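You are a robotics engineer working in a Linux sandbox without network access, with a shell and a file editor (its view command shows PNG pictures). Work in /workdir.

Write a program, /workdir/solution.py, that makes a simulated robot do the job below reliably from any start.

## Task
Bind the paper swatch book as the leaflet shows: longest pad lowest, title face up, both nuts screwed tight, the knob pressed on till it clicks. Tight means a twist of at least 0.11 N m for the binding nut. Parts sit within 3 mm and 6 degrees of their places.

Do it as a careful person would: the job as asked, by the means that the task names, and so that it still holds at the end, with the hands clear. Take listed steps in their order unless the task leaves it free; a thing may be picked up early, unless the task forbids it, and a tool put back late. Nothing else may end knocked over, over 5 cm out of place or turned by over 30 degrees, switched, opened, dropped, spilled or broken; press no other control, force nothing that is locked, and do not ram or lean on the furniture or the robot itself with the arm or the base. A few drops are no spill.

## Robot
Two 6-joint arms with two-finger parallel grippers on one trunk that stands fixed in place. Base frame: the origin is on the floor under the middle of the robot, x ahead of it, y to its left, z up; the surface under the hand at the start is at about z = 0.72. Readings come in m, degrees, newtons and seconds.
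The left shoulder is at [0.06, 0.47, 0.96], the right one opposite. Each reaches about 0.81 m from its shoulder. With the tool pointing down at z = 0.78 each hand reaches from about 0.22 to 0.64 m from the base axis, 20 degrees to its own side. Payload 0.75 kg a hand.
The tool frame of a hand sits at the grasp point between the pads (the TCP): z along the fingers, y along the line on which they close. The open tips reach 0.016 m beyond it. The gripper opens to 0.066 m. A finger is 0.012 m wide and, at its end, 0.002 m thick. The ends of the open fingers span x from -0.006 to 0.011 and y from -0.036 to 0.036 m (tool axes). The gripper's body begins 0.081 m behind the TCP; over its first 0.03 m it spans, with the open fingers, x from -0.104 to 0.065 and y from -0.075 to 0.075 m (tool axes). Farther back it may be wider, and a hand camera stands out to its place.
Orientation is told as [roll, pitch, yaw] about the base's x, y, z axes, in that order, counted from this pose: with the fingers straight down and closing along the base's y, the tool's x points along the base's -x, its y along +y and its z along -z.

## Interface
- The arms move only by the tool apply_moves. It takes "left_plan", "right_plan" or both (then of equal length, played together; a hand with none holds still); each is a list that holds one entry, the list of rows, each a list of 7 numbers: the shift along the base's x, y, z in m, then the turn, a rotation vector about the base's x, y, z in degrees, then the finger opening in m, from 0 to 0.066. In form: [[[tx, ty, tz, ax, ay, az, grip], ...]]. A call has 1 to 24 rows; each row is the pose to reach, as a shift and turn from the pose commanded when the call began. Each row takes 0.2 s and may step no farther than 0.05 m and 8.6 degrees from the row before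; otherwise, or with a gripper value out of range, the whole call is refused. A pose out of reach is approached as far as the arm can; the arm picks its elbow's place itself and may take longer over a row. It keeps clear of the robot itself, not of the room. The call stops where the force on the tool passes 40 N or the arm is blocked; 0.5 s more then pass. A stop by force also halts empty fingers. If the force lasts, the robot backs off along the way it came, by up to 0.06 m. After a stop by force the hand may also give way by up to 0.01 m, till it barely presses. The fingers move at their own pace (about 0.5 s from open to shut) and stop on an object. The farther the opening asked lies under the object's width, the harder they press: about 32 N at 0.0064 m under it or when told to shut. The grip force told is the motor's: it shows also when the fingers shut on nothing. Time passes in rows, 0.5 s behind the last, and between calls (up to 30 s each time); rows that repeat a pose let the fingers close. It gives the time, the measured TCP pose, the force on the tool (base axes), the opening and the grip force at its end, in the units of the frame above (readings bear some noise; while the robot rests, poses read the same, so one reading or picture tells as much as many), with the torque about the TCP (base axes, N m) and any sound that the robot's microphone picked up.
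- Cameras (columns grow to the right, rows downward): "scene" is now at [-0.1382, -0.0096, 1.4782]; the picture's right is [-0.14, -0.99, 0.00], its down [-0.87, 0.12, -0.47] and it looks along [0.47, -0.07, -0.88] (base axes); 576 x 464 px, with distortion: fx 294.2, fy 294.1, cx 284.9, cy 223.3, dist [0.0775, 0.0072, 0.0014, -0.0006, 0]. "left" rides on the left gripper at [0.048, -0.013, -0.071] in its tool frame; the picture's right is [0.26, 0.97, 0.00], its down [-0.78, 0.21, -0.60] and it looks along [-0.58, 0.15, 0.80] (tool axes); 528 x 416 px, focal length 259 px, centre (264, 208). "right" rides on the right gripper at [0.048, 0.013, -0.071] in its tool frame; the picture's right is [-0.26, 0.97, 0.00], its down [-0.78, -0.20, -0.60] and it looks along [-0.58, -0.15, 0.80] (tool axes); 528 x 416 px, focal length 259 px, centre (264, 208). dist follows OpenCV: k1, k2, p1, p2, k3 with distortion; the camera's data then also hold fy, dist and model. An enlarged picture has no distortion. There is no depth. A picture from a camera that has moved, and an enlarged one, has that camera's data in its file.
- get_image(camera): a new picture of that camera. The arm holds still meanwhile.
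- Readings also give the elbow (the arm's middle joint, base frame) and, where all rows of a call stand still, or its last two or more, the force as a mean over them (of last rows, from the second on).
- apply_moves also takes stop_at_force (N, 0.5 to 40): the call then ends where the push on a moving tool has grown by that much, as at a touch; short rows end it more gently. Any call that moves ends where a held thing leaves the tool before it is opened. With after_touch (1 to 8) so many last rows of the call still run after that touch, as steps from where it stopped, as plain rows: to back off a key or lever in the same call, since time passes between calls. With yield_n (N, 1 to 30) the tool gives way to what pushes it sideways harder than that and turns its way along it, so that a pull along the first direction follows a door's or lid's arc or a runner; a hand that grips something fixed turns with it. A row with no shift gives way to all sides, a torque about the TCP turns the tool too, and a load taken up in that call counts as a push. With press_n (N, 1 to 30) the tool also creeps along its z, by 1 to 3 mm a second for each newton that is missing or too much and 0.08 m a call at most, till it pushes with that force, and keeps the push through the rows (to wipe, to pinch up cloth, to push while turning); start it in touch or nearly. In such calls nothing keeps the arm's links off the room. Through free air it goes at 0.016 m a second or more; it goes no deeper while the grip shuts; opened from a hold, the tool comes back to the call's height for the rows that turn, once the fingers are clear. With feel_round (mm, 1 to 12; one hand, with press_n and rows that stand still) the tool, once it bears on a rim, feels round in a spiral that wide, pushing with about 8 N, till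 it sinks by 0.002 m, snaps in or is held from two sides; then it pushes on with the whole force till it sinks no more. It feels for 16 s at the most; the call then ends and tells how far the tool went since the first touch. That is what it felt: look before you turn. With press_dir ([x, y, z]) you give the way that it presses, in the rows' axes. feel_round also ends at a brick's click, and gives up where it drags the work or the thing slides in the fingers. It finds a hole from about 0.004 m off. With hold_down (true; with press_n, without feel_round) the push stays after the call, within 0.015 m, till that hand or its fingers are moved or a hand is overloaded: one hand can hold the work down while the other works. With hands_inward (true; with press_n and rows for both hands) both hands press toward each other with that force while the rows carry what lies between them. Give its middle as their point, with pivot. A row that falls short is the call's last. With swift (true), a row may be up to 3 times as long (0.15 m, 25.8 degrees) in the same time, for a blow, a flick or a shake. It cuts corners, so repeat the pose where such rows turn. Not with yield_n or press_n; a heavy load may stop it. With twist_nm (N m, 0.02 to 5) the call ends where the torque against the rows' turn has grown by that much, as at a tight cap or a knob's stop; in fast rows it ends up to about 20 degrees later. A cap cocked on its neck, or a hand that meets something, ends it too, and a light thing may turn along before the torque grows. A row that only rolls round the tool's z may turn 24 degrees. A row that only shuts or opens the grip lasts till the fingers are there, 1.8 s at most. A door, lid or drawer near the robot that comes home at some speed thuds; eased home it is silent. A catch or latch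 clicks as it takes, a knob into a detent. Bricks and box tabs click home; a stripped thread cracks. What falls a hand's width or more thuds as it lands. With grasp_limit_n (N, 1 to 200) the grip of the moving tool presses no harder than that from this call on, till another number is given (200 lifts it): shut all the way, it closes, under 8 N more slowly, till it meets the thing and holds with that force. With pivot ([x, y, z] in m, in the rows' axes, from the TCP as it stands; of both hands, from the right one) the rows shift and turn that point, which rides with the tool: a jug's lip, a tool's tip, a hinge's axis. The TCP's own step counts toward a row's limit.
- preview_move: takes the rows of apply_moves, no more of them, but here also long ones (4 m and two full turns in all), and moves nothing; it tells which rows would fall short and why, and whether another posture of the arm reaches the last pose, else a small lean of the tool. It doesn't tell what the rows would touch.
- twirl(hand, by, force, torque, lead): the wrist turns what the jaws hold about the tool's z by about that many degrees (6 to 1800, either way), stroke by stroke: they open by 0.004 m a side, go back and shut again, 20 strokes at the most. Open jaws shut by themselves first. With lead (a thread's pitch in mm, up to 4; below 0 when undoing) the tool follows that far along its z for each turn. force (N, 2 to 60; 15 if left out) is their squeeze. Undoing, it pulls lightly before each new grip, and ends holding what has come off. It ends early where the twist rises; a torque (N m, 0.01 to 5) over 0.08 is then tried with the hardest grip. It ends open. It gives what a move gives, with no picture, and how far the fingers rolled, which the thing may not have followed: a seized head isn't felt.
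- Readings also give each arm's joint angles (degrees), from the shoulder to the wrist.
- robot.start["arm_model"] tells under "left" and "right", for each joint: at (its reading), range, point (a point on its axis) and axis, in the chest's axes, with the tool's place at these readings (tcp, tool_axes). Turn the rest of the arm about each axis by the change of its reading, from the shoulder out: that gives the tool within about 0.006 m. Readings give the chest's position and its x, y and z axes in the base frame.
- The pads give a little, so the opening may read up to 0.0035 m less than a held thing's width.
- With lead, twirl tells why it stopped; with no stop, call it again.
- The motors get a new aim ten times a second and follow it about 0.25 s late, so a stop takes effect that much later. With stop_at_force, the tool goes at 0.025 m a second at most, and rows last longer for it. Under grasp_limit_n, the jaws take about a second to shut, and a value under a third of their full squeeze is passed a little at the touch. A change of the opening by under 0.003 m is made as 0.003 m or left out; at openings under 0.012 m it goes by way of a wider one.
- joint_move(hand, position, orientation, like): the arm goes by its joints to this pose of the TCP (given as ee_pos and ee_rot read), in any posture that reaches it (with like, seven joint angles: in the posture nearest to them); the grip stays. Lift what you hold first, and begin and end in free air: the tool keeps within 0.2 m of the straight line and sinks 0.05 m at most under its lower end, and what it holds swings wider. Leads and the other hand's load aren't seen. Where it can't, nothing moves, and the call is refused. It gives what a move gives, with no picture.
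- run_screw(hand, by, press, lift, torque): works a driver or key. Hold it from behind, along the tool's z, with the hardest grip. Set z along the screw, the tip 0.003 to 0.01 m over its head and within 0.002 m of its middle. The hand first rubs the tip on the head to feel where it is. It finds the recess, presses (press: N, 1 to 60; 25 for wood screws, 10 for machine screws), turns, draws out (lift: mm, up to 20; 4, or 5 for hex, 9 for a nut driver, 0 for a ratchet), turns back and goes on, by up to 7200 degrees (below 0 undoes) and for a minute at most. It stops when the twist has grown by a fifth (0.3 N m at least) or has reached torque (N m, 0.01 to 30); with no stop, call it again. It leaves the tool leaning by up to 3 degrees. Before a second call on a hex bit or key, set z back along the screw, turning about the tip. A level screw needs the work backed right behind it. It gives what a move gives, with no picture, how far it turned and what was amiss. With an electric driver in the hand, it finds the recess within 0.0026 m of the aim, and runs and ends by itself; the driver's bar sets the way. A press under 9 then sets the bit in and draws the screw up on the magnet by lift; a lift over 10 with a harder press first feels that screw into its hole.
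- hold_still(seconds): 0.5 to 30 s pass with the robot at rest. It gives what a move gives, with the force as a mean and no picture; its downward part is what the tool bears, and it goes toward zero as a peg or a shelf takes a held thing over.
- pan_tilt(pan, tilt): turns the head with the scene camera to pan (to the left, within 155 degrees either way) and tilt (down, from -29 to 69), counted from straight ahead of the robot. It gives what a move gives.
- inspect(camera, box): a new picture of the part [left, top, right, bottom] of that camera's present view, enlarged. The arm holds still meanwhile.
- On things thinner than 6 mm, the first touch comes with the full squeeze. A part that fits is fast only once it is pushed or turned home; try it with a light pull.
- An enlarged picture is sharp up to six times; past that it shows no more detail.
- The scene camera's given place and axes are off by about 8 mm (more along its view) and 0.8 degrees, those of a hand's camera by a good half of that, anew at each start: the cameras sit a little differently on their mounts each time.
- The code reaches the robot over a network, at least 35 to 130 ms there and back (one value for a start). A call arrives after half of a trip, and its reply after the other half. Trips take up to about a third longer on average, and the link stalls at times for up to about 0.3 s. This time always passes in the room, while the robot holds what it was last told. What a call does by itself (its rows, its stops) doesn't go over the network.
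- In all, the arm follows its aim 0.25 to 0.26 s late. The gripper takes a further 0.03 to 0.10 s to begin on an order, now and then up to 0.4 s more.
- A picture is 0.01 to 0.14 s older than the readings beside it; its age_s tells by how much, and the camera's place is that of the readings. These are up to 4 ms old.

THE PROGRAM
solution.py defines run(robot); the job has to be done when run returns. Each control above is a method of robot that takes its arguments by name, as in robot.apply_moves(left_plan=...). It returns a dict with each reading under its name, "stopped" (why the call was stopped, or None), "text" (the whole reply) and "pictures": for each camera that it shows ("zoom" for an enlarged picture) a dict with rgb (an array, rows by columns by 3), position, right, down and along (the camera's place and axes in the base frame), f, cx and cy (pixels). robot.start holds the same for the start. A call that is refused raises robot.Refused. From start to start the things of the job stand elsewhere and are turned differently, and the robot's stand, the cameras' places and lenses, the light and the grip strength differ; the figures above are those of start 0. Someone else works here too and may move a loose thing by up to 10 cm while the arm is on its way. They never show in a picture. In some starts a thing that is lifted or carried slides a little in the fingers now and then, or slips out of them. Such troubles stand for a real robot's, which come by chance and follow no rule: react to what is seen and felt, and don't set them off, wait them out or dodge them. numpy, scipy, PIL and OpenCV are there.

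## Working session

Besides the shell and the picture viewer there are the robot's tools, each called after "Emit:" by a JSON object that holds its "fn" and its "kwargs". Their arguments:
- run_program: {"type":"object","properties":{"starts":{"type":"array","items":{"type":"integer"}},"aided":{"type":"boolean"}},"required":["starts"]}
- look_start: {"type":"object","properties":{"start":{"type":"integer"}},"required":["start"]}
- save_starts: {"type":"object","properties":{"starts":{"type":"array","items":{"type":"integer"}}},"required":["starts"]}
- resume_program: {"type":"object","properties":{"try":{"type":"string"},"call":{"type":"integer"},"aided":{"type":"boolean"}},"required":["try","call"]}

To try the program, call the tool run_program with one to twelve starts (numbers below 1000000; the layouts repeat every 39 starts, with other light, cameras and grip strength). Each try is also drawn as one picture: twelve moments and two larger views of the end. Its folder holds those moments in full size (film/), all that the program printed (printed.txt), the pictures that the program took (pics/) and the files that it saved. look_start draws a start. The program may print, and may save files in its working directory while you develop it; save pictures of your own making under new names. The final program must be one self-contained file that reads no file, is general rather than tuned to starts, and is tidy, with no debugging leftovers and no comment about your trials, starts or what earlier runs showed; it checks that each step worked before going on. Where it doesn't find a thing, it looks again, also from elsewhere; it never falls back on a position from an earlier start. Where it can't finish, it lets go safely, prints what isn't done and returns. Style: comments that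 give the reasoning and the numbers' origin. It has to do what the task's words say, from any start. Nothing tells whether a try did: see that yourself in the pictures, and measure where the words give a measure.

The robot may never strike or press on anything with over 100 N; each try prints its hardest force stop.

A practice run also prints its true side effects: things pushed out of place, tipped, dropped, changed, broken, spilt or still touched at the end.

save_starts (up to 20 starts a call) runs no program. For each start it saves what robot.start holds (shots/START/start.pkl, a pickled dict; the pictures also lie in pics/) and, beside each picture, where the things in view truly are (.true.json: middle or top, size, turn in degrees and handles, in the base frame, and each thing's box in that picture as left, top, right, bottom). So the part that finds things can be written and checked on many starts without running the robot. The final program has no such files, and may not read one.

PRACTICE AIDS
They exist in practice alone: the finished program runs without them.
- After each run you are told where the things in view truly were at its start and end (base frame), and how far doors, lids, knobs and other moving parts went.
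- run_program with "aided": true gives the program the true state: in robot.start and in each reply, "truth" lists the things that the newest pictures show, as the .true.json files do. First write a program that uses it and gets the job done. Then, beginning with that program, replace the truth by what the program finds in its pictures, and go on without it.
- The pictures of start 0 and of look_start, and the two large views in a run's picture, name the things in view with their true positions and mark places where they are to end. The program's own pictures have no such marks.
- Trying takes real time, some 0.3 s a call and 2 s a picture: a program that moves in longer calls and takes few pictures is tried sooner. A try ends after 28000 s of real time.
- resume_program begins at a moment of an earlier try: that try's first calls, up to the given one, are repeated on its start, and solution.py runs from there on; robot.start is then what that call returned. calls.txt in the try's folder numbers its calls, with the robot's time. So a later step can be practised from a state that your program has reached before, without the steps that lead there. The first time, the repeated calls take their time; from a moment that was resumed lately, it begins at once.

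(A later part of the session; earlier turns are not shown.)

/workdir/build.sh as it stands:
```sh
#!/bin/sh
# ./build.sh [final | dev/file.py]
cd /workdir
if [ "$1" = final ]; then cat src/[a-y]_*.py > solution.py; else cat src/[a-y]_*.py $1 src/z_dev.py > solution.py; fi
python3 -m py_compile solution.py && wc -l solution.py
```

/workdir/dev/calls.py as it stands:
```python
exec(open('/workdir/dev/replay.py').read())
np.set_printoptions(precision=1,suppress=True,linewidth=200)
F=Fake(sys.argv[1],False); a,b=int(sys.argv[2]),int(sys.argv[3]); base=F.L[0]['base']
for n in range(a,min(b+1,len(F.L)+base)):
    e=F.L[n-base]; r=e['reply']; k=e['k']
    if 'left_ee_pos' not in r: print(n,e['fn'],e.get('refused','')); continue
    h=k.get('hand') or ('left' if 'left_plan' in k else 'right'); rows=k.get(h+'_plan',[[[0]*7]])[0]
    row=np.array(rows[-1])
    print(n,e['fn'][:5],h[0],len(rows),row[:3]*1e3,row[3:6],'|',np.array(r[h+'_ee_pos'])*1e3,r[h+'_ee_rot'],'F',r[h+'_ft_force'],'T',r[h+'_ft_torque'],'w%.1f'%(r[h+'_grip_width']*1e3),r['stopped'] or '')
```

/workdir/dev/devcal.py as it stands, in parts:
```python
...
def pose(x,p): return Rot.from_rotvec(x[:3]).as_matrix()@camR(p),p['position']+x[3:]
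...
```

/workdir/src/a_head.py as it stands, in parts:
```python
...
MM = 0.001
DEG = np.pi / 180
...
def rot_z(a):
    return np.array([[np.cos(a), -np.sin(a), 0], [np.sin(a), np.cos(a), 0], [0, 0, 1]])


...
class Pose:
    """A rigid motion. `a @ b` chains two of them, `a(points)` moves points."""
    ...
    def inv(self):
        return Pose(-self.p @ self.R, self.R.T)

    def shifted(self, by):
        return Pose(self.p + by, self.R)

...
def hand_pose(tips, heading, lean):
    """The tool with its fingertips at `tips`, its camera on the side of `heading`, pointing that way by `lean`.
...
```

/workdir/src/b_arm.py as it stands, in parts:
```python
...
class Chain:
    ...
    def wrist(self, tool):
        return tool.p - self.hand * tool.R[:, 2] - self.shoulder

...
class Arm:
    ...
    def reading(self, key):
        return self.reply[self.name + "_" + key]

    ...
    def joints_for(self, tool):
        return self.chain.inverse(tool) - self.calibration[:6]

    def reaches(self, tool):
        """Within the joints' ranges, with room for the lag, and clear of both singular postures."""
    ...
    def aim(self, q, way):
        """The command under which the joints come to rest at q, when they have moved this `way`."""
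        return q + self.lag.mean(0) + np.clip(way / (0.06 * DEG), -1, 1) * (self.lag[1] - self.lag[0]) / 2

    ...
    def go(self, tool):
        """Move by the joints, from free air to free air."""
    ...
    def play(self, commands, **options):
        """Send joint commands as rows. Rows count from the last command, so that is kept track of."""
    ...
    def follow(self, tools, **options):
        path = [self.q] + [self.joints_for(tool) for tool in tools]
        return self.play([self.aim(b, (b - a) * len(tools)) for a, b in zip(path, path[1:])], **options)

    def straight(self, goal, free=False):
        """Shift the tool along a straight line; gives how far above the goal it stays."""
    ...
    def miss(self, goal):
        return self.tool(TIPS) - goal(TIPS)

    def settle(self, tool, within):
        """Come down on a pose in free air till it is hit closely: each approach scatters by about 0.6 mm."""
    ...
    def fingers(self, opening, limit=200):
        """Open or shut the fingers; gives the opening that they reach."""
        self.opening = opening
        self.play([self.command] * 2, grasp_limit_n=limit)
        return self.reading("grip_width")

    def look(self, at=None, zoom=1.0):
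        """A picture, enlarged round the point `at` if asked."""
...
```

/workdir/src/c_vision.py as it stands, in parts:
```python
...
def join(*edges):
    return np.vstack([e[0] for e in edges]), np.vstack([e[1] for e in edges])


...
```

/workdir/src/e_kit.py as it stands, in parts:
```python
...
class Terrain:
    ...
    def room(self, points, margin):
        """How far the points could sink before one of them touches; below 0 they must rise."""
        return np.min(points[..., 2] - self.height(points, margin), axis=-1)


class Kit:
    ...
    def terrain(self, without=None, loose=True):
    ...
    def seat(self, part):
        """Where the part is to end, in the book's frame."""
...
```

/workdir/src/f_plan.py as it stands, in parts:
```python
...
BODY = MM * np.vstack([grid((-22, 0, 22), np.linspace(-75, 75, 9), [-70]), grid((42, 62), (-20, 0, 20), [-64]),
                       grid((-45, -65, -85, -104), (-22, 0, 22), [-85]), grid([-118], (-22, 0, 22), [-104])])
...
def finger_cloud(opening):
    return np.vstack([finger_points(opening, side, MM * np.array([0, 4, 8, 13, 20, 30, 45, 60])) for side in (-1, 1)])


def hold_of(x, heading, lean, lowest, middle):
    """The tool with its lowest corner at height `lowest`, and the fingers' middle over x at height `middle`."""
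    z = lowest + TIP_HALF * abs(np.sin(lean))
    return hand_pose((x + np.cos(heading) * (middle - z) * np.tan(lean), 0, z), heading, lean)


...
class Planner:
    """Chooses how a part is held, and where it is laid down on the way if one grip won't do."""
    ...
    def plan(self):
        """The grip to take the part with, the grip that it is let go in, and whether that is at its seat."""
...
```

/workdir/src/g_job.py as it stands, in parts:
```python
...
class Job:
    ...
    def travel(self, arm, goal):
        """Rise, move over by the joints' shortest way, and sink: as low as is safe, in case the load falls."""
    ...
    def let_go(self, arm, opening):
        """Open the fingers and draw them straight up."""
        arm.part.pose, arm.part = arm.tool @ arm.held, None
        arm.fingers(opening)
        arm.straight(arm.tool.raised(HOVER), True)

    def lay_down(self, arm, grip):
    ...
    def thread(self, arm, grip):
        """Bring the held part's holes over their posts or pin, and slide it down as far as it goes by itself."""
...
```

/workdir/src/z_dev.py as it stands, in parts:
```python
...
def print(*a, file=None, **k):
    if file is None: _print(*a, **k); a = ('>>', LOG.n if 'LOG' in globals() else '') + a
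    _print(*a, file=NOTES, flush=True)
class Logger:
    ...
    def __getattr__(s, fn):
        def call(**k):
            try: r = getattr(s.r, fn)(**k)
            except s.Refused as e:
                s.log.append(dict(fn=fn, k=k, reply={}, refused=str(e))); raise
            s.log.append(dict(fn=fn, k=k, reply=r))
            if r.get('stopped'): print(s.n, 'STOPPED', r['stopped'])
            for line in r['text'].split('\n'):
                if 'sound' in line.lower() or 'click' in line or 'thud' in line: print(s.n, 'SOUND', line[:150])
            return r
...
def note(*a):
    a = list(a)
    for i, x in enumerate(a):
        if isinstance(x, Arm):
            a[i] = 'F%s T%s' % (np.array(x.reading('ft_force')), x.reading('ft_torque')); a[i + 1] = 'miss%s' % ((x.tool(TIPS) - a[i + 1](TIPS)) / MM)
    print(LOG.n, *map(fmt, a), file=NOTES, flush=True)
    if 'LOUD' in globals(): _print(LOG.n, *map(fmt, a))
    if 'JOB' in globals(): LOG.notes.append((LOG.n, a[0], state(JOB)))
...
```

View /workdir/v.png

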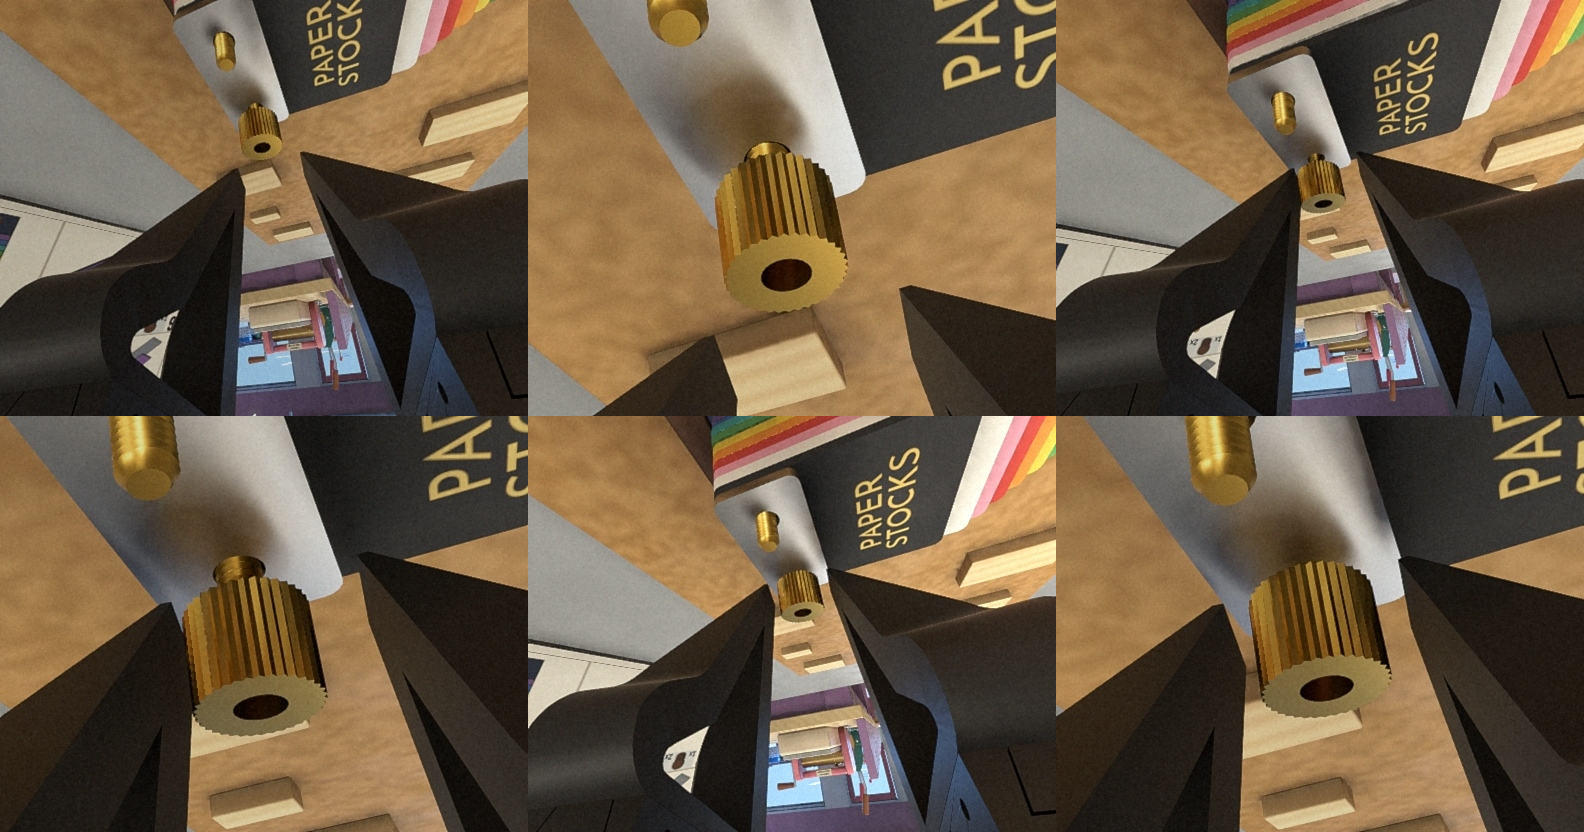

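```bash
cd /workdir && cat > dev/nlib.py <<'EOF'
LOUD=1
def strokes(j, part):
    pl = Planner(j.kit, j.arms, part); seat = j.kit.book @ j.kit.seat(part); out=[]
    H = np.arange(-180, 180, 5) * DEG
    for arm in j.arms:
      for lean in DEG*np.array([0,-10,-20,-25,-30,-35]):
        hold = hold_of(0, 0, lean, 4*MM, 9*MM)
        tools=[seat @ Pose(R=rot_z(h)) @ hold for h in H]
        ok = [arm.reaches(t) and np.linalg.norm(arm.chain.wrist(t))<.58 and pl.terrain.room(t(finger_cloud(part.width+6*MM)),1.5*MM)>2*MM and t(BODY)[:,0].max()<pl.farthest for t in tools]
        s=''.join('x' if o else '.' for o in ok); run=max((s+s).split('.'),key=len); i=(s+s).index(run)
        out.append(((min(len(run),len(H))-1)*5-abs(lean)/DEG*2, arm, lean, H[0]+i*5*DEG,(min(len(run),len(H))-1)*5*DEG, hold))
    return max(out,key=first)
def tr(name):
    T=[t for e in LOG.log[::-1] if 'truth' in e['reply'] for t in e['reply']['truth'] if t['name']==name][:2]
    return [(t['centre'],t['yaw'],t['tilt']) for t in T if t['centre'][2]>.75][:1]
def extra(r): return [l for l in r['text'].split('\n') if not l.startswith(('left','right','chest','head','time'))]
EOF
cat dev/nlib.py > dev/n3.py; cat >> dev/n3.py <<'EOF'
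RESUME=('027_start20',534)
def resumed(j):
    kit=j.kit; part=kit.nuts[0]; kit.book=kit.book.shifted((-1*MM,-4*MM,0))
    _,arm,lean,h0,span,hold=strokes(j,part); print(arm.name,lean/DEG,h0/DEG,span/DEG)
    def tool(h,z=0): return kit.book@kit.seat(part)@Pose((0,0,z),rot_z(h))@hold
    def where(h): return ((kit.book@kit.seat(part)).inv()@arm.tool@hold.inv()).p/MM
    n=int(span/(7.5*DEG))+1; tw=.15
    for k in range(26):
        a=where(0); w=arm.fingers(0); b=where(0); y0=(arm.tool@hold.inv()).yaw
        r=arm.follow([tool(h0+span*(1-(i+1)/n),1*MM) for i in range(n)],twist_nm=tw)
        if k>11 or k<3: print(k,tw,a,where(0),'turn %.0f'%((y0-(arm.tool@hold.inv()).yaw)/DEG%360),'F',arm.reading('ft_force'),'T',arm.reading('ft_torque'),tr('binding nut'),extra(r))
        if r['stopped']: note('tight'); break
        arm.fingers(part.width+7*MM)
        arm.follow([tool(h0+span*((i+1)/n),2*MM) for i in range(n)])
    arm.look(); arm.look(part.pose.p,3)
    note('on')
EOF
./build.sh dev/n3.py
```

```text
1406 solution.py
```

Emit:
{"fn": "resume_program", "kwargs": {"try": "027_start20", "call": 534, "aided": true}}

```text
start 20: the program ran to its end; ended at 878 s after 52 calls; force stops 0; side effects: sb nut1 is still touched; picture: runs/028_start20/film.png
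truly, at the start (base frame, m): swatch pad middle [0.391, 0.197, 0.741], turned -90.0 degrees; swatch pad middle [0.387, -0.159, 0.741], turned -90.0 degrees; swatch pad middle [0.383, -0.335, 0.741], turned -90.0 degrees; swatch pad middle [0.379, 0.285, 0.741], turned -90.0 degrees; swatch pad middle [0.375, 0.109, 0.741], turned -90.0 degrees; swatch pad middle [0.371, -0.247, 0.741], turned -90.0 degrees; swatch pad middle [0.553, 0.285, 0.741], turned -90.0 degrees; swatch pad middle [0.557, 0.109, 0.741], turned -90.0 degrees; swatch pad middle [0.561, -0.247, 0.741], turned -90.0 degrees; front cover middle [0.566, -0.159, 0.74], turned -90.0 degrees; spine strip middle [0.57, 0.197, 0.74], turned -90.0 degrees; binding nut middle [0.45, -0.079, 0.735], turned 150.0 degrees; binding nut middle [0.553, 0.039, 0.735], turned -134.0 degrees; pull knob middle [0.521, -0.076, 0.737], turned -100.0 degrees; posted back cover middle [0.44, -0.025, 0.758], turned -90.0 degrees; swatch kit board middle [0.46, -0.025, 0.729], turned -90.0 degrees
truly, at the end (base frame, m): swatch pad middle [0.452, -0.025, 0.737], turned -90.0 degrees; swatch pad middle [0.456, -0.025, 0.741], turned -90.0 degrees; swatch pad middle [0.46, -0.026, 0.745], turned -90.0 degrees; swatch pad middle [0.464, -0.026, 0.749], turned -90.0 degrees; swatch pad middle [0.468, -0.025, 0.753], turned -90.0 degrees; swatch pad middle [0.472, -0.025, 0.757], turned -90.0 degrees; swatch pad middle [0.476, -0.025, 0.761], turned -90.0 degrees; swatch pad middle [0.48, -0.025, 0.765], turned -90.0 degrees; swatch pad middle [0.484, -0.025, 0.769], turned -90.0 degrees; front cover middle [0.489, -0.025, 0.772], turned -90.0 degrees; spine strip middle [0.511, -0.025, 0.775], turned -90.0 degrees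; binding nut middle [0.449, -0.079, 0.735], turned 150.0 degrees; binding nut middle [0.512, -0.011, 0.783], turned -155.0 degrees; pull knob middle [0.52, -0.076, 0.737], turned -100.0 degrees; swatch kit board middle [0.458, -0.025, 0.729], turned -90.0 degrees; posted back cover middle [0.438, -0.026, 0.758], turned -90.0 degrees
right -35.0 175.0 100.0
0 0.15 [ 1.   1.2 -0.6] [ 2.2 -1.6 -0.3] turn 90 F [-6.9, -11.2, 0.8] T [0.2, -0.07, 0.08] [([0.513, -0.01, 0.787], -115.0, 0)] []
1 0.15 [-0.  -1.6  0. ] [ 0.4 -1.1 -1.4] turn 100 F [-7.4, -11.6, 2.0] T [0.14, 0.08, 0.08] [([0.513, -0.01, 0.786], 145.0, 0)] []
2 0.15 [ 0.7 -1.9 -0.8] [-1.  -0.8 -1.5] turn 100 F [-7.9, -10.9, 1.6] T [0.12, 0.14, 0.06] [([0.513, -0.01, 0.786], 44.0, 1)] []
584 STOPPED stopped in row 5 (right hand): the torque grew by the amount asked; the commanded pose is now the measured one
12 0.15 [-0.5 -1.5 -1. ] [-0.5 -2.4 -1. ] turn 31 F [-6.1, -4.5, 0.4] T [0.0, -0.05, -0.16] [([0.512, -0.011, 0.783], -155.0, 0)] ['stopped in row 5 (right hand): the torque grew by the amount asked; the commanded pose is now the measured one']
584 tight
586 on
cpu 0
```

```bash
cd /workdir && cat dev/nlib.py > dev/n4.py; cat >> dev/n4.py <<'EOF'
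RESUME=('028_start20',586)
def resumed(j):
    kit=j.kit; part=kit.nuts[0]
    _,arm,lean,h0,span,hold=strokes(j,part)
    def tool(h,z=0): return kit.book@kit.seat(part)@Pose((0,0,z),rot_z(h))@hold
    def where(h): return ((kit.book@kit.seat(part)).inv()@arm.tool@hold.inv()).p/MM
    def yaw(): return (kit.book.inv()@arm.tool@hold.inv()).yaw
    arm.fingers(part.width+7*MM); h=h0+span
    arm.follow([tool(yaw()%(2*np.pi)+(h-yaw()%(2*np.pi))*(i+1)/5,1*MM) for i in range(5)]); arm.fingers(0); print(tr('binding nut'))
    for k in range(24):
        h-=(1.5 if k<12 else 4)*DEG
        way=arm.joints_for(tool(h))-arm.joints_for(tool(h+3*DEG))
        r=arm.play([arm.aim(arm.joints_for(tool(h)),way)]*3)
        print(k,'cmd %.1f is %.1f'%(h/DEG,yaw()/DEG%360),where(0),'F',arm.reading('ft_force'),'T',arm.reading('ft_torque'),tr('binding nut'),tr('spine strip')[0][1],extra(r)[1:])
    note('on')
EOF
./build.sh dev/n4.py
```

```text
1405 solution.py
```

Emit:
{"fn": "resume_program", "kwargs": {"try": "028_start20", "call": 586, "aided": true}}

```text
start 20: the program ran to its end; ended at 912 s after 27 calls; force stops 0; side effects: none; picture: runs/029_start20/film.png
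truly, at the start (base frame, m): swatch pad middle [0.391, 0.197, 0.741], turned -90.0 degrees; swatch pad middle [0.387, -0.159, 0.741], turned -90.0 degrees; swatch pad middle [0.383, -0.335, 0.741], turned -90.0 degrees; swatch pad middle [0.379, 0.285, 0.741], turned -90.0 degrees; swatch pad middle [0.375, 0.109, 0.741], turned -90.0 degrees; swatch pad middle [0.371, -0.247, 0.741], turned -90.0 degrees; swatch pad middle [0.553, 0.285, 0.741], turned -90.0 degrees; swatch pad middle [0.557, 0.109, 0.741], turned -90.0 degrees; swatch pad middle [0.561, -0.247, 0.741], turned -90.0 degrees; front cover middle [0.566, -0.159, 0.74], turned -90.0 degrees; spine strip middle [0.57, 0.197, 0.74], turned -90.0 degrees; binding nut middle [0.45, -0.079, 0.735], turned 150.0 degrees; binding nut middle [0.553, 0.039, 0.735], turned -134.0 degrees; pull knob middle [0.521, -0.076, 0.737], turned -100.0 degrees; posted back cover middle [0.44, -0.025, 0.758], turned -90.0 degrees; swatch kit board middle [0.46, -0.025, 0.729], turned -90.0 degrees
truly, at the end (base frame, m): swatch pad middle [0.452, -0.025, 0.737], turned -90.0 degrees; swatch pad middle [0.456, -0.025, 0.741], turned -90.0 degrees; swatch pad middle [0.46, -0.026, 0.745], turned -90.0 degrees; swatch pad middle [0.464, -0.026, 0.749], turned -90.0 degrees; swatch pad middle [0.468, -0.025, 0.753], turned -90.0 degrees; swatch pad middle [0.472, -0.025, 0.757], turned -90.0 degrees; swatch pad middle [0.476, -0.025, 0.761], turned -90.0 degrees; swatch pad middle [0.48, -0.025, 0.765], turned -90.0 degrees; swatch pad middle [0.484, -0.025, 0.769], turned -90.0 degrees; front cover middle [0.489, -0.025, 0.772], turned -90.0 degrees; spine strip middle [0.511, -0.025, 0.775], turned -90.0 degrees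; binding nut middle [0.449, -0.079, 0.735], turned 150.0 degrees; binding nut middle [0.512, -0.011, 0.783], turned -155.0 degrees; pull knob middle [0.52, -0.076, 0.737], turned -100.0 degrees; swatch kit board middle [0.458, -0.025, 0.729], turned -90.0 degrees; posted back cover middle [0.438, -0.026, 0.758], turned -90.0 degrees
 -4.3] T [-0.03, 0.0, 0.13] [([0.512, -0.011, 0.783], -155.0, 0)] -90.0 []
5 cmd 266.0 is 266.5 [ 8.1  5.4 16.1] F [14.3, 9.3, -3.8] T [-0.09, -0.04, 0.17] [([0.512, -0.011, 0.783], -155.0, 0)] -90.0 []
6 cmd 264.5 is 265.1 [ 7.8  5.6 17.2] F [13.8, 9.2, -4.6] T [-0.04, 0.04, 0.13] [([0.512, -0.011, 0.783], -155.0, 0)] -90.0 []
7 cmd 263.0 is 263.7 [ 7.5  5.7 18.9] F [12.2, 7.8, -3.7] T [0.01, 0.06, 0.09] [([0.512, -0.011, 0.783], -155.0, 0)] -90.0 []
8 cmd 261.5 is 262.0 [ 7.   5.9 18.3] F [8.9, 6.6, -3.5] T [0.0, 0.03, 0.07] [([0.512, -0.011, 0.783], -155.0, 0)] -90.0 []
9 cmd 260.0 is 260.6 [ 6.8  5.2 16.5] F [9.7, 7.2, -4.9] T [-0.09, 0.01, 0.11] [([0.512, -0.011, 0.783], -155.0, 0)] -90.0 []
10 cmd 258.5 is 259.0 [ 6.9  6.4 16.8] F [12.3, 8.6, -4.2] T [0.01, 0.09, 0.1] [([0.512, -0.011, 0.783], -155.0, 0)] -90.0 []
11 cmd 257.0 is 257.5 [ 6.6  5.8 17. ] F [13.5, 7.9, -3.8] T [-0.03, 0.12, 0.11] [([0.512, -0.011, 0.783], -155.0, 0)] -90.0 []
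12 cmd 253.0 is 253.3 [ 6.9  5.3 16.8] F [9.2, 5.4, -4.6] T [0.03, 0.04, 0.06] [([0.512, -0.011, 0.783], -155.0, 0)] -90.0 []
13 cmd 249.0 is 249.7 [ 7.2  5.9 18.5] F [9.8, 5.7, -2.9] T [0.01, 0.1, 0.07] [([0.512, -0.011, 0.783], -155.0, 0)] -90.0 []
14 cmd 245.0 is 245.6 [ 7.   6.3 18.1] F [12.1, 8.5, -3.8] T [-0.01, 0.08, 0.09] [([0.512, -0.011, 0.783], -155.0, 0)] -90.0 []
15 cmd 241.0 is 241.4 [ 6.9  8.  19.2] F [11.2, 9.5, -4.7] T [-0.03, 0.08, 0.09] [([0.512, -0.011, 0.783], -155.0, 0)] -90.0 []
16 cmd 237.0 is 237.6 [ 6.8  7.2 18.5] F [10.3, 8.5, -3.5] T [-0.07, 0.11, 0.07] [([0.512, -0.011, 0.783], -155.0, 0)] -90.0 []
17 cmd 233.0 is 233.7 [ 7.6  6.6 18.6] F [10.8, 8.5, -3.7] T [-0.08, 0.1, 0.04] [([0.512, -0.011, 0.783], -155.0, 0)] -90.0 []
18 cmd 229.0 is 229.6 [ 7.7  5.9 18.2] F [9.6, 6.7, -4.2] T [-0.09, 0.11, 0.04] [([0.512, -0.011, 0.783], -155.0, 0)] -90.0 []
19 cmd 225.0 is 225.5 [ 7.7  6.2 18.2] F [6.5, 5.2, -3.3] T [0.06, -0.09, 0.03] [([0.512, -0.011, 0.783], -155.0, 0)] -90.0 []
20 cmd 221.0 is 221.8 [ 7.5  4.5 17.3] F [-5.7, -7.7, 3.0] T [0.05, -0.07, 0.02] [([0.512, -0.011, 0.783], -155.0, 0)] -90.0 []
21 cmd 217.0 is 217.7 [ 5.8  4.  15.6] F [-8.3, -9.2, 1.3] T [0.11, -0.05, 0.05] [([0.512, -0.011, 0.783], -155.0, 0)] -90.0 []
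22 cmd 213.0 is 213.4 [ 6.   4.  15.7] F [-7.3, -9.3, 1.7] T [0.1, -0.04, 0.05] [([0.512, -0.011, 0.783], -155.0, 0)] -90.0 []
23 cmd 209.0 is 209.7 [ 4.7  4.4 15.9] F [-7.8, -9.7, 3.1] T [0.08, -0.03, 0.07] [([0.512, -0.011, 0.783], -155.0, 0)] -90.0 []
613 on
cpu 0
```

```bash
cd /workdir && cat dev/nlib.py > dev/n4.py; cat >> dev/n4.py <<'EOF'
RESUME=('028_start20',586)
def resumed(j):
    kit=j.kit; part=kit.nuts[0]; kit.book=kit.book.shifted((-.5*MM,-1.5*MM,0))
    _,arm,lean,h0,span,hold=strokes(j,part); h0=175*DEG
    def tool(h,z=0): return kit.book@kit.seat(part)@Pose((0,0,z),rot_z(h))@hold
    def where(h): return ((kit.book@kit.seat(part)).inv()@arm.tool@hold.inv()).p/MM
    def yaw(): return (kit.book.inv()@arm.tool@hold.inv()).yaw
    arm.command=arm.aim(arm.q,0*arm.q); print(where(0))
    arm.fingers(part.width+7*MM); print(where(0)); h=h0+span
    arm.straight(tool(yaw(),25*MM)); print(where(0)); arm.go(tool(h,25*MM)); print(where(0),(arm.command-arm.q)/DEG)
    arm.straight(tool(h,1*MM),True); print(where(0),(arm.command-arm.q)/DEG); arm.fingers(0); print(tr('binding nut'))
    for k in range(18):
        h-=(2 if k<8 else 5)*DEG
        way=arm.joints_for(tool(h))-arm.joints_for(tool(h+3*DEG))
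        r=arm.play([arm.aim(arm.joints_for(tool(h)),way)]*3)
        print('%.0f %.1f'%(h/DEG,yaw()/DEG%360),where(0),'T',arm.reading('ft_torque'),tr('binding nut')[0][1],tr('spine strip')[0][1],*extra(r)[1:])
    note('on')
EOF
./build.sh dev/n4.py
```

```text
1407 solution.py
```

Emit:
{"fn": "resume_program", "kwargs": {"try": "028_start20", "call": 586, "aided": true}}

```text
start 20: the program ran to its end; ended at 907 s after 23 calls; force stops 0; side effects: sb nut1 is still touched; picture: runs/030_start20/film.png
truly, at the start (base frame, m): swatch pad middle [0.391, 0.197, 0.741], turned -90.0 degrees; swatch pad middle [0.387, -0.159, 0.741], turned -90.0 degrees; swatch pad middle [0.383, -0.335, 0.741], turned -90.0 degrees; swatch pad middle [0.379, 0.285, 0.741], turned -90.0 degrees; swatch pad middle [0.375, 0.109, 0.741], turned -90.0 degrees; swatch pad middle [0.371, -0.247, 0.741], turned -90.0 degrees; swatch pad middle [0.553, 0.285, 0.741], turned -90.0 degrees; swatch pad middle [0.557, 0.109, 0.741], turned -90.0 degrees; swatch pad middle [0.561, -0.247, 0.741], turned -90.0 degrees; front cover middle [0.566, -0.159, 0.74], turned -90.0 degrees; spine strip middle [0.57, 0.197, 0.74], turned -90.0 degrees; binding nut middle [0.45, -0.079, 0.735], turned 150.0 degrees; binding nut middle [0.553, 0.039, 0.735], turned -134.0 degrees; pull knob middle [0.521, -0.076, 0.737], turned -100.0 degrees; posted back cover middle [0.44, -0.025, 0.758], turned -90.0 degrees; swatch kit board middle [0.46, -0.025, 0.729], turned -90.0 degrees
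truly, at the end (base frame, m): swatch pad middle [0.453, -0.025, 0.737], turned -91.0 degrees; swatch pad middle [0.457, -0.025, 0.741], turned -90.0 degrees; swatch pad middle [0.46, -0.025, 0.745], turned -90.0 degrees; swatch pad middle [0.464, -0.025, 0.749], turned -90.0 degrees; swatch pad middle [0.468, -0.025, 0.753], turned -90.0 degrees; swatch pad middle [0.472, -0.025, 0.757], turned -90.0 degrees; swatch pad middle [0.476, -0.025, 0.761], turned -90.0 degrees; swatch pad middle [0.48, -0.025, 0.765], turned -90.0 degrees; swatch pad middle [0.484, -0.025, 0.769], turned -90.0 degrees; front cover middle [0.489, -0.025, 0.772], turned -91.0 degrees; spine strip middle [0.511, -0.025, 0.775], turned -91.0 degrees; binding nut middle [0.449, -0.079, 0.735], turned 150.0 degrees; binding nut middle [0.512, -0.01, 0.783], turned -157.0 degrees; pull knob middle [0.52, -0.076, 0.737], turned -100.0 degrees; swatch kit board middle [0.458, -0.025, 0.729], turned -90.0 degrees; posted back cover middle [0.438, -0.025, 0.758], turned -90.0 degrees
[ 0.3 -0.3 -0.7]
[-0.4 -0.6 -1.1]
[-1.3 -0.1 20.1]
[ 1.6 -4.5 22.1] [-0.1 -0.5 -1.4  0.4  0.2 -0.3]
[ 1.3 -1.2 -0.8] [ 0.5 -0.9 -0.4  0.2 -0.6 -0.1]
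[([0.513, -0.01, 0.783], -155.0, 0)]
263 263.4 [ 1.  -0.3 -0.5] T [0.05, 0.06, 0.17] -155.0 -90.0
261 261.6 [ 1.  -0.3 -0.6] T [-0.01, 0.16, 0.21] -156.0 -90.0
259 259.4 [ 1.3 -0.  -1.1] T [0.02, 0.22, 0.17] -156.0 -90.0
257 257.2 [ 1.3  0.3 -1. ] T [-0.05, 0.18, 0.18] -156.0 -90.0
255 255.1 [ 1.1  0.  -1. ] T [-0.06, 0.16, 0.18] -156.0 -90.0
253 253.3 [ 1.   0.  -0.8] T [0.02, 0.07, 0.19] -156.0 -90.0
251 251.2 [ 0.9 -0.  -0.8] T [0.01, 0.12, 0.19] -156.0 -90.0
249 249.4 [ 0.8 -0.4 -0.6] T [0.03, 0.03, 0.24] -156.0 -91.0
244 244.2 [ 0.4 -0.5 -0.8] T [-0.02, 0.13, 0.25] -156.0 -91.0
239 239.6 [-0.1 -1.1 -0.9] T [-0.07, -0.06, 0.19] -157.0 -91.0
234 234.4 [ 0.2 -0.5 -1.1] T [-0.01, 0.15, 0.16] -157.0 -91.0
229 229.2 [ 0.2 -0.3 -1. ] T [0.0, 0.23, 0.17] -157.0 -91.0
224 224.2 [ 0.2 -0.5 -1.2] T [-0.12, 0.13, 0.09] -157.0 -91.0
219 219.3 [-0.1 -0.7 -0.6] T [0.14, 0.04, 0.15] -157.0 -91.0
214 214.3 [-0.8 -0.8 -0.9] T [0.12, 0.0, 0.17] -157.0 -91.0
209 209.2 [-1.1 -0.9 -1.1] T [0.14, 0.02, 0.22] -157.0 -91.0
204 204.4 [-1.1 -0.7 -1.2] T [0.1, -0.03, 0.24] -157.0 -91.0
199 199.4 [-1.4 -0.5 -1.2] T [0.08, 0.02, 0.15] -157.0 -91.0
609 on
cpu 0
```

```bash
cd /workdir && cat dev/nlib.py > dev/n4.py; cat >> dev/n4.py <<'EOF'
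RESUME=('028_start20',586)
def resumed(j):
    kit=j.kit; part=kit.nuts[0]; kit.book=kit.book.shifted((-.5*MM,-1.5*MM,0))
    _,arm,lean,h0,span,hold=strokes(j,part); h0=175*DEG; span=90*DEG
    def tool(h,z=0): return kit.book@kit.seat(part)@Pose((0,0,z),rot_z(h))@hold
    def where(h): return ((kit.book@kit.seat(part)).inv()@arm.tool@hold.inv()).p/MM
    def yaw(): return (kit.book.inv()@arm.tool@hold.inv()).yaw
    arm.command=arm.aim(arm.q,0*arm.q); h=h0+span
    for tw,n,lim in [(.1,24,200),(.15,24,200),(.2,24,200),(.25,24,200),(.3,24,200),(.4,24,200),(.15,12,200),(.2,12,200),(.3,12,200),(.4,12,200),(.1,12,15),(.15,12,15),(.2,12,15),(.1,12,8),(.15,12,8)]:
        arm.fingers(part.width+7*MM)
        arm.straight(tool(yaw(),25*MM)); arm.go(tool(h,25*MM))
        arm.straight(tool(h,1*MM),True); w=arm.fingers(0,lim); y0=yaw(); f=arm.reading('finger_force')
        r=arm.follow([tool(h0+span*(1-(i+1)/n),1*MM) for i in range(n)],twist_nm=tw)
        print(tw,n,'w%.1f f%.0f'%(w/MM,f),'turn %.0f'%((y0-yaw())/DEG%360),where(0),'T',arm.reading('ft_torque'),tr('binding nut')[0][1],tr('spine strip')[0][1],*extra(r)[1:])
        if r['stopped']: arm.command=arm.aim(arm.q,0*arm.q)
    note('on')
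EOF
sed -i "s/if r.get('stopped'): print(s.n, 'STOPPED', r\['stopped'\])/if r.get('stopped'): print(s.n, 'STOPPED', r['stopped'][8:70], file=NOTES if 'torque grew' in r['stopped'] else None)/" src/z_dev.py
./build.sh dev/n4.py
```

```text
1406 solution.py
```

Emit:
{"fn": "resume_program", "kwargs": {"try": "028_start20", "call": 586, "aided": true}}

```text
start 20: the program ran to its end; ended at 1071 s after 90 calls; force stops 0; side effects: sb nut1 is still touched; picture: runs/031_start20/film.png
truly, at the start (base frame, m): swatch pad middle [0.391, 0.197, 0.741], turned -90.0 degrees; swatch pad middle [0.387, -0.159, 0.741], turned -90.0 degrees; swatch pad middle [0.383, -0.335, 0.741], turned -90.0 degrees; swatch pad middle [0.379, 0.285, 0.741], turned -90.0 degrees; swatch pad middle [0.375, 0.109, 0.741], turned -90.0 degrees; swatch pad middle [0.371, -0.247, 0.741], turned -90.0 degrees; swatch pad middle [0.553, 0.285, 0.741], turned -90.0 degrees; swatch pad middle [0.557, 0.109, 0.741], turned -90.0 degrees; swatch pad middle [0.561, -0.247, 0.741], turned -90.0 degrees; front cover middle [0.566, -0.159, 0.74], turned -90.0 degrees; spine strip middle [0.57, 0.197, 0.74], turned -90.0 degrees; binding nut middle [0.45, -0.079, 0.735], turned 150.0 degrees; binding nut middle [0.553, 0.039, 0.735], turned -134.0 degrees; pull knob middle [0.521, -0.076, 0.737], turned -100.0 degrees; posted back cover middle [0.44, -0.025, 0.758], turned -90.0 degrees; swatch kit board middle [0.46, -0.025, 0.729], turned -90.0 degrees
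truly, at the end (base frame, m): swatch pad middle [0.452, -0.025, 0.737], turned -91.0 degrees; swatch pad middle [0.456, -0.025, 0.741], turned -90.0 degrees; swatch pad middle [0.46, -0.025, 0.745], turned -90.0 degrees; swatch pad middle [0.464, -0.025, 0.749], turned -90.0 degrees; swatch pad middle [0.468, -0.025, 0.753], turned -90.0 degrees; swatch pad middle [0.472, -0.025, 0.757], turned -90.0 degrees; swatch pad middle [0.476, -0.025, 0.761], turned -90.0 degrees; swatch pad middle [0.48, -0.025, 0.765], turned -90.0 degrees; swatch pad middle [0.484, -0.025, 0.769], turned -90.0 degrees; front cover middle [0.489, -0.025, 0.772], turned -91.0 degrees; spine strip middle [0.511, -0.025, 0.775], turned -90.0 degrees; binding nut middle [0.448, -0.079, 0.735], turned 150.0 degrees; binding nut middle [0.512, -0.01, 0.783], turned -161.0 degrees; pull knob middle [0.519, -0.076, 0.737], turned -100.0 degrees; swatch kit board middle [0.458, -0.025, 0.729], turned -90.0 degrees; posted back cover middle [0.437, -0.025, 0.758], turned -90.0 degrees
0.1 24 w15.0 f29 turn 18 [-0.1 -0.9 -0.1] T [0.02, -0.11, -0.2] -155.0 -90.0
0.15 24 w15.0 f29 turn 21 [-0.6 -1.3  0. ] T [0.06, -0.08, -0.15] -156.0 -90.0
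0.2 24 w15.0 f29 turn 90 [-0.4  0.1  0.8] T [0.06, 0.03, 0.23] -157.0 -91.0
0.25 24 w15.0 f29 turn 90 [0.  0.1 1.9] T [0.03, 0.07, 0.23] -157.0 -91.0
0.3 24 w15.0 f29 turn 90 [-0.1 -0.1  1.5] T [0.07, -0.14, 0.27] -158.0 -91.0
0.4 24 w15.0 f29 turn 89 [-1.7  0.4  0.2] T [0.08, -0.01, 0.22] -159.0 -91.0
0.15 12 w14.7 f29 turn 89 [-0.9  0.1  0.7] T [0.02, 0.07, 0.24] -159.0 -91.0
0.2 12 w14.7 f29 turn 89 [-0.3  0.   0.2] T [0.06, 0.03, 0.23] -160.0 -91.0
0.3 12 w14.7 f29 turn 90 [ 1.6 -0.2  1.8] T [0.04, 0.06, 0.26] -160.0 -91.0
0.4 12 w14.7 f29 turn 90 [ 0.6 -0.1  1.3] T [0.1, 0.03, 0.29] -161.0 -91.0
0.1 12 w15.0 f14 turn 90 [-1.1 -0.1 -1.4] T [0.04, -0.09, 0.18] -161.0 -90.0
0.15 12 w15.2 f13 turn 90 [-2.1  0.2 -0.6] T [0.08, 0.05, 0.15] -161.0 -90.0
0.2 12 w15.0 f13 turn 90 [-1.6  0.  -1.5] T [0.07, 0.03, 0.15] -161.0 -90.0
0.1 12 w15.5 f8 turn 90 [-1.2  0.1 -1.9] T [0.04, 0.06, 0.09] -161.0 -90.0
0.15 12 w15.5 f8 turn 89 [-0.4  0.1 -1.5] T [0.05, -0.01, 0.1] -161.0 -90.0
676 on
cpu 1
```

```bash
cd /workdir && cat > dev/t19.py <<'EOF'
import pickle,glob,numpy as np
for d in sorted(glob.glob('runs/0*')):
    try: L=pickle.load(open(d+'/log.pkl','rb'))
    except Exception as e: continue
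    out=[]
    for h in('left','right'):
        f=[e['reply'].get(h+'_finger_force',0) for e in L if isinstance(e,dict) and 'reply' in e]; f=[x for x in f if x>15]
        out.append(round(float(np.median(f)),1) if f else None)
    if any(out): print(d[5:],out,end='; ')
print()
L=pickle.load(open('runs/031_start20/log.pkl','rb'))
print([t for t in L[-1]['reply']['truth'] if 'nut' in t['name']]); print(L[-1]['reply']['text'][-400:])
EOF
python3 dev/t19.py; ls runs/031_start20 runs/031_start20/pics | head -20; python3 - <<'EOF'
import pickle
s=pickle.load(open('/workdir/shots/5/start.pkl','rb')); print(s.keys()); print(s['text'][:200])
EOF
```

```text
007_start1 [21.6, 22.3]; 007_start10 [16.5, 16.7]; 007_start20 [22.8, 23.1]; 007_start9 [23.8, 23.7]; 011_start10 [None, 20.6]; 013_start0 [None, 32.2]; 014_start0 [None, 31.8]; 016_start0 [None, 31.9]; 020_start11 [31.1, 32.0]; 024_start11 [None, 31.6]; 025_start11 [31.4, 31.8]; 025_start20 [27.7, 28.0]; 025_start5 [23.3, 23.2]; 026_start20 [28.9, None]; 027_start20 [None, 29.0]; 028_start20 [None, 29.0]; 029_start20 [None, 22.8]; 030_start20 [None, 29.1]; 031_start20 [None, 29.1]; 
[{'name': 'binding nut', 'centre': [0.448, -0.079, 0.735], 'size': [0.016, 0.016, 0.013], 'yaw': 150.0, 'tilt': 0, 'foot_top_z': [0.729, 0.742]}, {'name': 'binding nut', 'centre': [0.512, -0.01, 0.783], 'size': [0.016, 0.016, 0.013], 'yaw': -161.0, 'tilt': 0, 'foot_top_z': [0.777, 0.79]}]
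e: [-8.9, -13.7, 2.6]
right_ft_torque: [0.05, -0.01, 0.1]
right_grip_width: 0.0155
right_finger_force: 8.5
right_joint angles: [51.5, 62.9, 0.0, 41.4, -24.9, 63.8, 68.8]
right_elbow: [0.2432, -0.24, 1.0428]
right joints allow a turn about the tool's z of: [100.0, -240.0]
chest position: [-0.0, 0.0001, 0.96]
chest axes: [[1.0, 0.0, 0.0], [0.0, 1.0, 0.0], [0.0, 0.0, 1.0]]
head pan, tilt: [6.8, 45.7]
runs/031_start20:
calls.txt
film
film.png
log.pkl
notes.txt
pics
printed.txt
solution.py

runs/031_start20/pics:
644_zoom.json
644_zoom.png
dict_keys(['stopped', 'text', 'time_s', 'left_ee_pos', 'left_ee_rot', 'left_ft_force', 'left_ft_torque', 'left_grip_width', 'left_finger_force', 'left_joint angles', 'left_elbow', 'right_ee_pos', 'right_ee_rot', 'right_ft_force', 'right_ft_torque', 'right_grip_width', 'right_finger_force', 'right_joint angles', 'right_elbow', 'chest position', 'chest axes', 'head pan, tilt', 'pictures', 'arm_model'])
time_s: 0.0
left_ee_pos: [0.3205, 0.1497, 1.0109]
left_ee_rot: [0.8, 0.8, -0.1]
left_ft_force: [-0.2, 0.2, 0.1]
left_ft_torque: [0.02, 0.02, -0.01]
left_grip_width: 0.066
left_finger_force: 0.1
left_j
```

```bash
cd /workdir
cat dev/nlib.py > dev/k1.py; cat >> dev/k1.py <<'EOF'
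RESUME=('026_start20',468)
def tk():
    return [(t['centre'],t['tilt']) for e in LOG.log[::-1] if 'truth' in e['reply'] for t in e['reply']['truth'] if t['name']=='pull knob'][:1]
def resumed(j):
    kit=j.kit; part=kit.knob; kit.nuts[0].fitted=True; kit.book=kit.book.shifted((0,-3*MM,0))
    while True:
        take, give, last = Planner(kit, j.arms, part).plan(); note("plan", part, take, give)
        j.take(part, take)
        if last: break
        j.lay_down(take.arm, give)
    arm=take.arm
    j.thread(arm, give); arm.look(part.pose.p,3); print(tk())
    j.let_go(arm, part.width+8*MM); arm.look(part.pose.p,3); print(tk()); note('set')
    arm.fingers(0)
    seat=kit.book@kit.seat(part)
    def tool(z): return hand_pose(seat((0,0,part.height+z)),take.hold.yaw+give.pose.yaw,0)
    j.travel(arm,tool(20*MM)); arm.settle(tool(11*MM),MM); arm.look(part.pose.p,3)
    for z in range(8,-16,-2):
        arm.follow([tool(z*MM)]*2); r=arm.reply
        print(z,arm.miss(tool(0))/MM,arm.reading('ft_force'),(arm.command-arm.q)/DEG,tk(),*extra(r)[1:])
        if 'click' in r['text'] or r['stopped']: print(r['text'][-300:],{k:v for k,v in r.items() if 'sound' in k}); break
    arm.straight(tool(20*MM)); arm.fingers(.03); arm.look(part.pose.p,3); print(tk())
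    note('on')
EOF
./build.sh dev/k1.py
```

```text
1413 solution.py
```

Emit:
{"fn": "resume_program", "kwargs": {"try": "026_start20", "call": 468, "aided": true}}

```text
start 20: the program ran to its end; ended at 650 s after 11 calls; force stops 0; side effects: none; picture: runs/032_start20/film.png
truly, at the start (base frame, m): swatch pad middle [0.391, 0.197, 0.741], turned -90.0 degrees; swatch pad middle [0.387, -0.159, 0.741], turned -90.0 degrees; swatch pad middle [0.383, -0.335, 0.741], turned -90.0 degrees; swatch pad middle [0.379, 0.285, 0.741], turned -90.0 degrees; swatch pad middle [0.375, 0.109, 0.741], turned -90.0 degrees; swatch pad middle [0.371, -0.247, 0.741], turned -90.0 degrees; swatch pad middle [0.553, 0.285, 0.741], turned -90.0 degrees; swatch pad middle [0.557, 0.109, 0.741], turned -90.0 degrees; swatch pad middle [0.561, -0.247, 0.741], turned -90.0 degrees; front cover middle [0.566, -0.159, 0.74], turned -90.0 degrees; spine strip middle [0.57, 0.197, 0.74], turned -90.0 degrees; binding nut middle [0.45, -0.079, 0.735], turned 150.0 degrees; binding nut middle [0.553, 0.039, 0.735], turned -134.0 degrees; pull knob middle [0.521, -0.076, 0.737], turned -100.0 degrees; posted back cover middle [0.44, -0.025, 0.758], turned -90.0 degrees; swatch kit board middle [0.46, -0.025, 0.729], turned -90.0 degrees
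truly, at the end (base frame, m): swatch pad middle [0.456, -0.024, 0.737], turned -90.0 degrees; swatch pad middle [0.46, -0.025, 0.741], turned -90.0 degrees; swatch pad middle [0.464, -0.025, 0.745], turned -90.0 degrees; swatch pad middle [0.468, -0.025, 0.749], turned -91.0 degrees; swatch pad middle [0.472, -0.025, 0.752], turned -90.0 degrees; swatch pad middle [0.475, -0.025, 0.756], turned -90.0 degrees; swatch pad middle [0.48, -0.025, 0.76], turned -90.0 degrees; swatch pad middle [0.484, -0.025, 0.764], turned -90.0 degrees; swatch pad middle [0.487, -0.025, 0.768], turned -91.0 degrees; front cover middle [0.492, -0.024, 0.772], turned -92.0 degrees; spine strip middle [0.514, -0.025, 0.775], turned -90.0 degrees; binding nut middle [0.45, -0.079, 0.735], turned 150.0 degrees; binding nut middle [0.515, -0.01, 0.789], turned -146.0 degrees; pull knob middle [0.521, -0.076, 0.737], turned -100.0 degrees; swatch kit board middle [0.46, -0.025, 0.729], turned -90.0 degrees; posted back cover middle [0.441, -0.025, 0.758], turned -90.0 degrees
468 plan knob r(523,-71,731 y60|x2 h0 l20 lo6.5 o32 c0.0) r(367,-21,743 y-14|x2 h0 l20 lo6.5 o32 c0.0)
476 confirm knob [522.6 -73.0 732.8|-0.0 -0.0 60.0] 1.00 1.00
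Traceback (most recent call last):
  File "solution.py", line 1411, in run
    try: body()
         ~~~~^^
  File "solution.py", line 1408, in <lambda>
    body = lambda: resumed(j)
                   ~~~~~~~^^^
  File "solution.py", line 1318, in resumed
    j.take(part, take)
    ~~~~~~^^^^^^^^^^^^
  File "solution.py", line 1160, in take
    arm.settle((part.pose @ grip.hold).raised(part.height + 7 * MM - lowest_of(grip.hold)), 1.3 * MM)
    ~~~~~~~~~~^^^^^^^^^^^^^^^^^^^^^^^^^^^^^^^^^^^^^^^^^^^^^^^^^^^^^^^^^^^^^^^^^^^^^^^^^^^^^^^^^^^^^^^
  File "solution.py", line 303, in settle
    raise Trouble("something keeps the %s hand from coming down" % self.name)
<run_path>.Trouble: something keeps the right hand from coming down

cpu 0
```

```bash
cd /workdir && python3 dev/calls.py 032 469 480; python3 dev/calls.py 027 472 483
```

```text
469 apply l 24 [-58.3 181.7  51. ] [  48.8  -55.8 -102.5] | [461.7 176.6 902. ] [-20.0, -16.6, 0.7] F [6.7, -5.5, -2.6] T [0.01, -0.06, 0.03] w21.7 
470 apply l 24 [-163.6  194.5   55.5] [  42.6  -28.1 -131.5] | [299.7 369.7 968.6] [10.4, 5.5, -140.5] F [4.0, -2.7, 0.6] T [-0.09, -0.06, 0.1] w21.7 
471 apply l 6 [-30.6  24.7   2.2] [  7.    0.5 -22.4] | [268.4 397.  971.2] [4.6, 8.4, -164.1] F [-1.4, -2.5, 0.5] T [0.0, -0.08, 0.09] w21.7 
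472 apply r 2 [0. 0. 0.] [0. 0. 0.] | [ 238.8 -406.5  947.7] [-1.9, 5.3, 160.8] F [-1.4, -1.1, -0.9] T [0.05, -0.03, 0.05] w32.3 
473 apply r 24 [162.7 134.5 -60. ] [  20.7    8.2 -120.5] | [ 398.  -278.   885.6] [1.4, -10.6, 38.8] F [-5.3, -4.5, 0.1] T [-0.04, 0.03, 0.11] w32.3 
474 apply r 24 [114.  166.7 -79.9] [  24.5   31.6 -134.8] | [ 514.1 -113.7  798.5] [4.0, 17.7, -100.4] F [-8.7, -7.6, 1.4] T [0.03, -0.05, 0.04] w32.3 
475 apply r 6 [  8.5  20.  -22.7] [  4.5   7.4 -21.9] | [522.9 -87.9 782.2] [-4.3, 19.5, -125.1] F [1.3, 2.0, 2.7] T [-0.11, 0.07, -0.05] w32.3 
476 get_image 
477 apply r 4 [  2.2  -4.9 -10.9] [-0.  -0.  -0.4] | [523.5 -89.4 769.9] [-4.2, 19.3, -125.2] F [1.5, 1.2, 2.3] T [-0.05, 0.09, 0.01] w32.3 
478 apply r 2 [-1.6  7.5 24.1] [ 0.8 -1.1  0.5] | [523.8 -90.5 779.3] [-4.1, 19.2, -125.4] F [10.8, 6.9, -3.8] T [0.01, 0.08, 0.09] w32.3 
479 apply r 3 [ -3.9  -2.  -24.6] [-0.8  1.1  0.3] | [522.5 -90.6 772.6] [-4.3, 19.3, -125.5] F [2.4, 1.1, 2.9] T [-0.11, 0.06, 0.0] w32.3 
472 apply r 2 [0. 0. 0.] [0. 0. 0.] | [ 239.  -406.5  947.8] [-1.9, 5.3, 160.8] F [-1.9, -1.9, -0.6] T [0.06, -0.02, 0.06] w24.3 
473 apply r 24 [282.1 392.7 -83.6] [ 32.2  26.7 -74.5] | [519.3 -18.1 851.4] [4.6, -30.8, 80.9] F [-2.4, -2.7, 0.0] T [-0.06, 0.04, 0.12] w24.3 
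474 apply r 1 [ -1.4  -1.  -22.2] [-0.5  0.7  0. ] | [520.8 -16.9 837.2] [4.4, -31.0, 80.8] F [0.0, -1.4, 2.1] T [-0.01, -0.04, -0.02] w24.3 
475 apply r 4 [ -2.5   3.  -15. ] [ 0.  -0.   0.3] | [520. -17. 822.] [4.8, -30.9, 80.4] F [2.1, 1.0, 2.6] T [-0.1, 0.09, 0.02] w24.3 
476 apply r 2 [ 1.6  1.2 25.1] [ 0.7 -1.  -0.1] | [518.  -17.5 825.2] [5.1, -30.5, 80.4] F [8.5, 5.8, -3.7] T [0.08, -0.01, 0.06] w24.3 
477 apply r 2 [ -0.3   0.4 -22. ] [-0.4  0.6  0.2] | [518.9 -15.  823.3] [4.6, -31.3, 81.1] F [-3.3, -2.3, 2.0] T [-0.1, 0.05, 0.01] w24.3 
478 apply r 2 [ 6.  -5.2 22.9] [ 0.6 -0.9 -0.6] | [518.8 -17.  832.2] [4.7, -30.8, 81.0] F [14.7, 11.1, -2.7] T [-0.05, 0.08, 0.0] w24.3 
479 apply r 3 [ -8.1   3.6 -26.9] [-1.   1.4  0.6] | [518.4 -16.4 822.7] [5.0, -31.2, 80.3] F [2.3, 1.4, 3.2] T [-0.13, 0.07, 0.01] w24.3 
480 get_image 
481 inspect 
482 apply r 4 [  1.7  -1.6 -19.1] [-0.1  0.1 -0.3] | [516.8 -17.7 799.6] [5.4, -30.5, 80.2] F [-2.7, -2.6, 2.9] T [-0.14, 0.09, 0.0] w24.3 
483 get_image 
```

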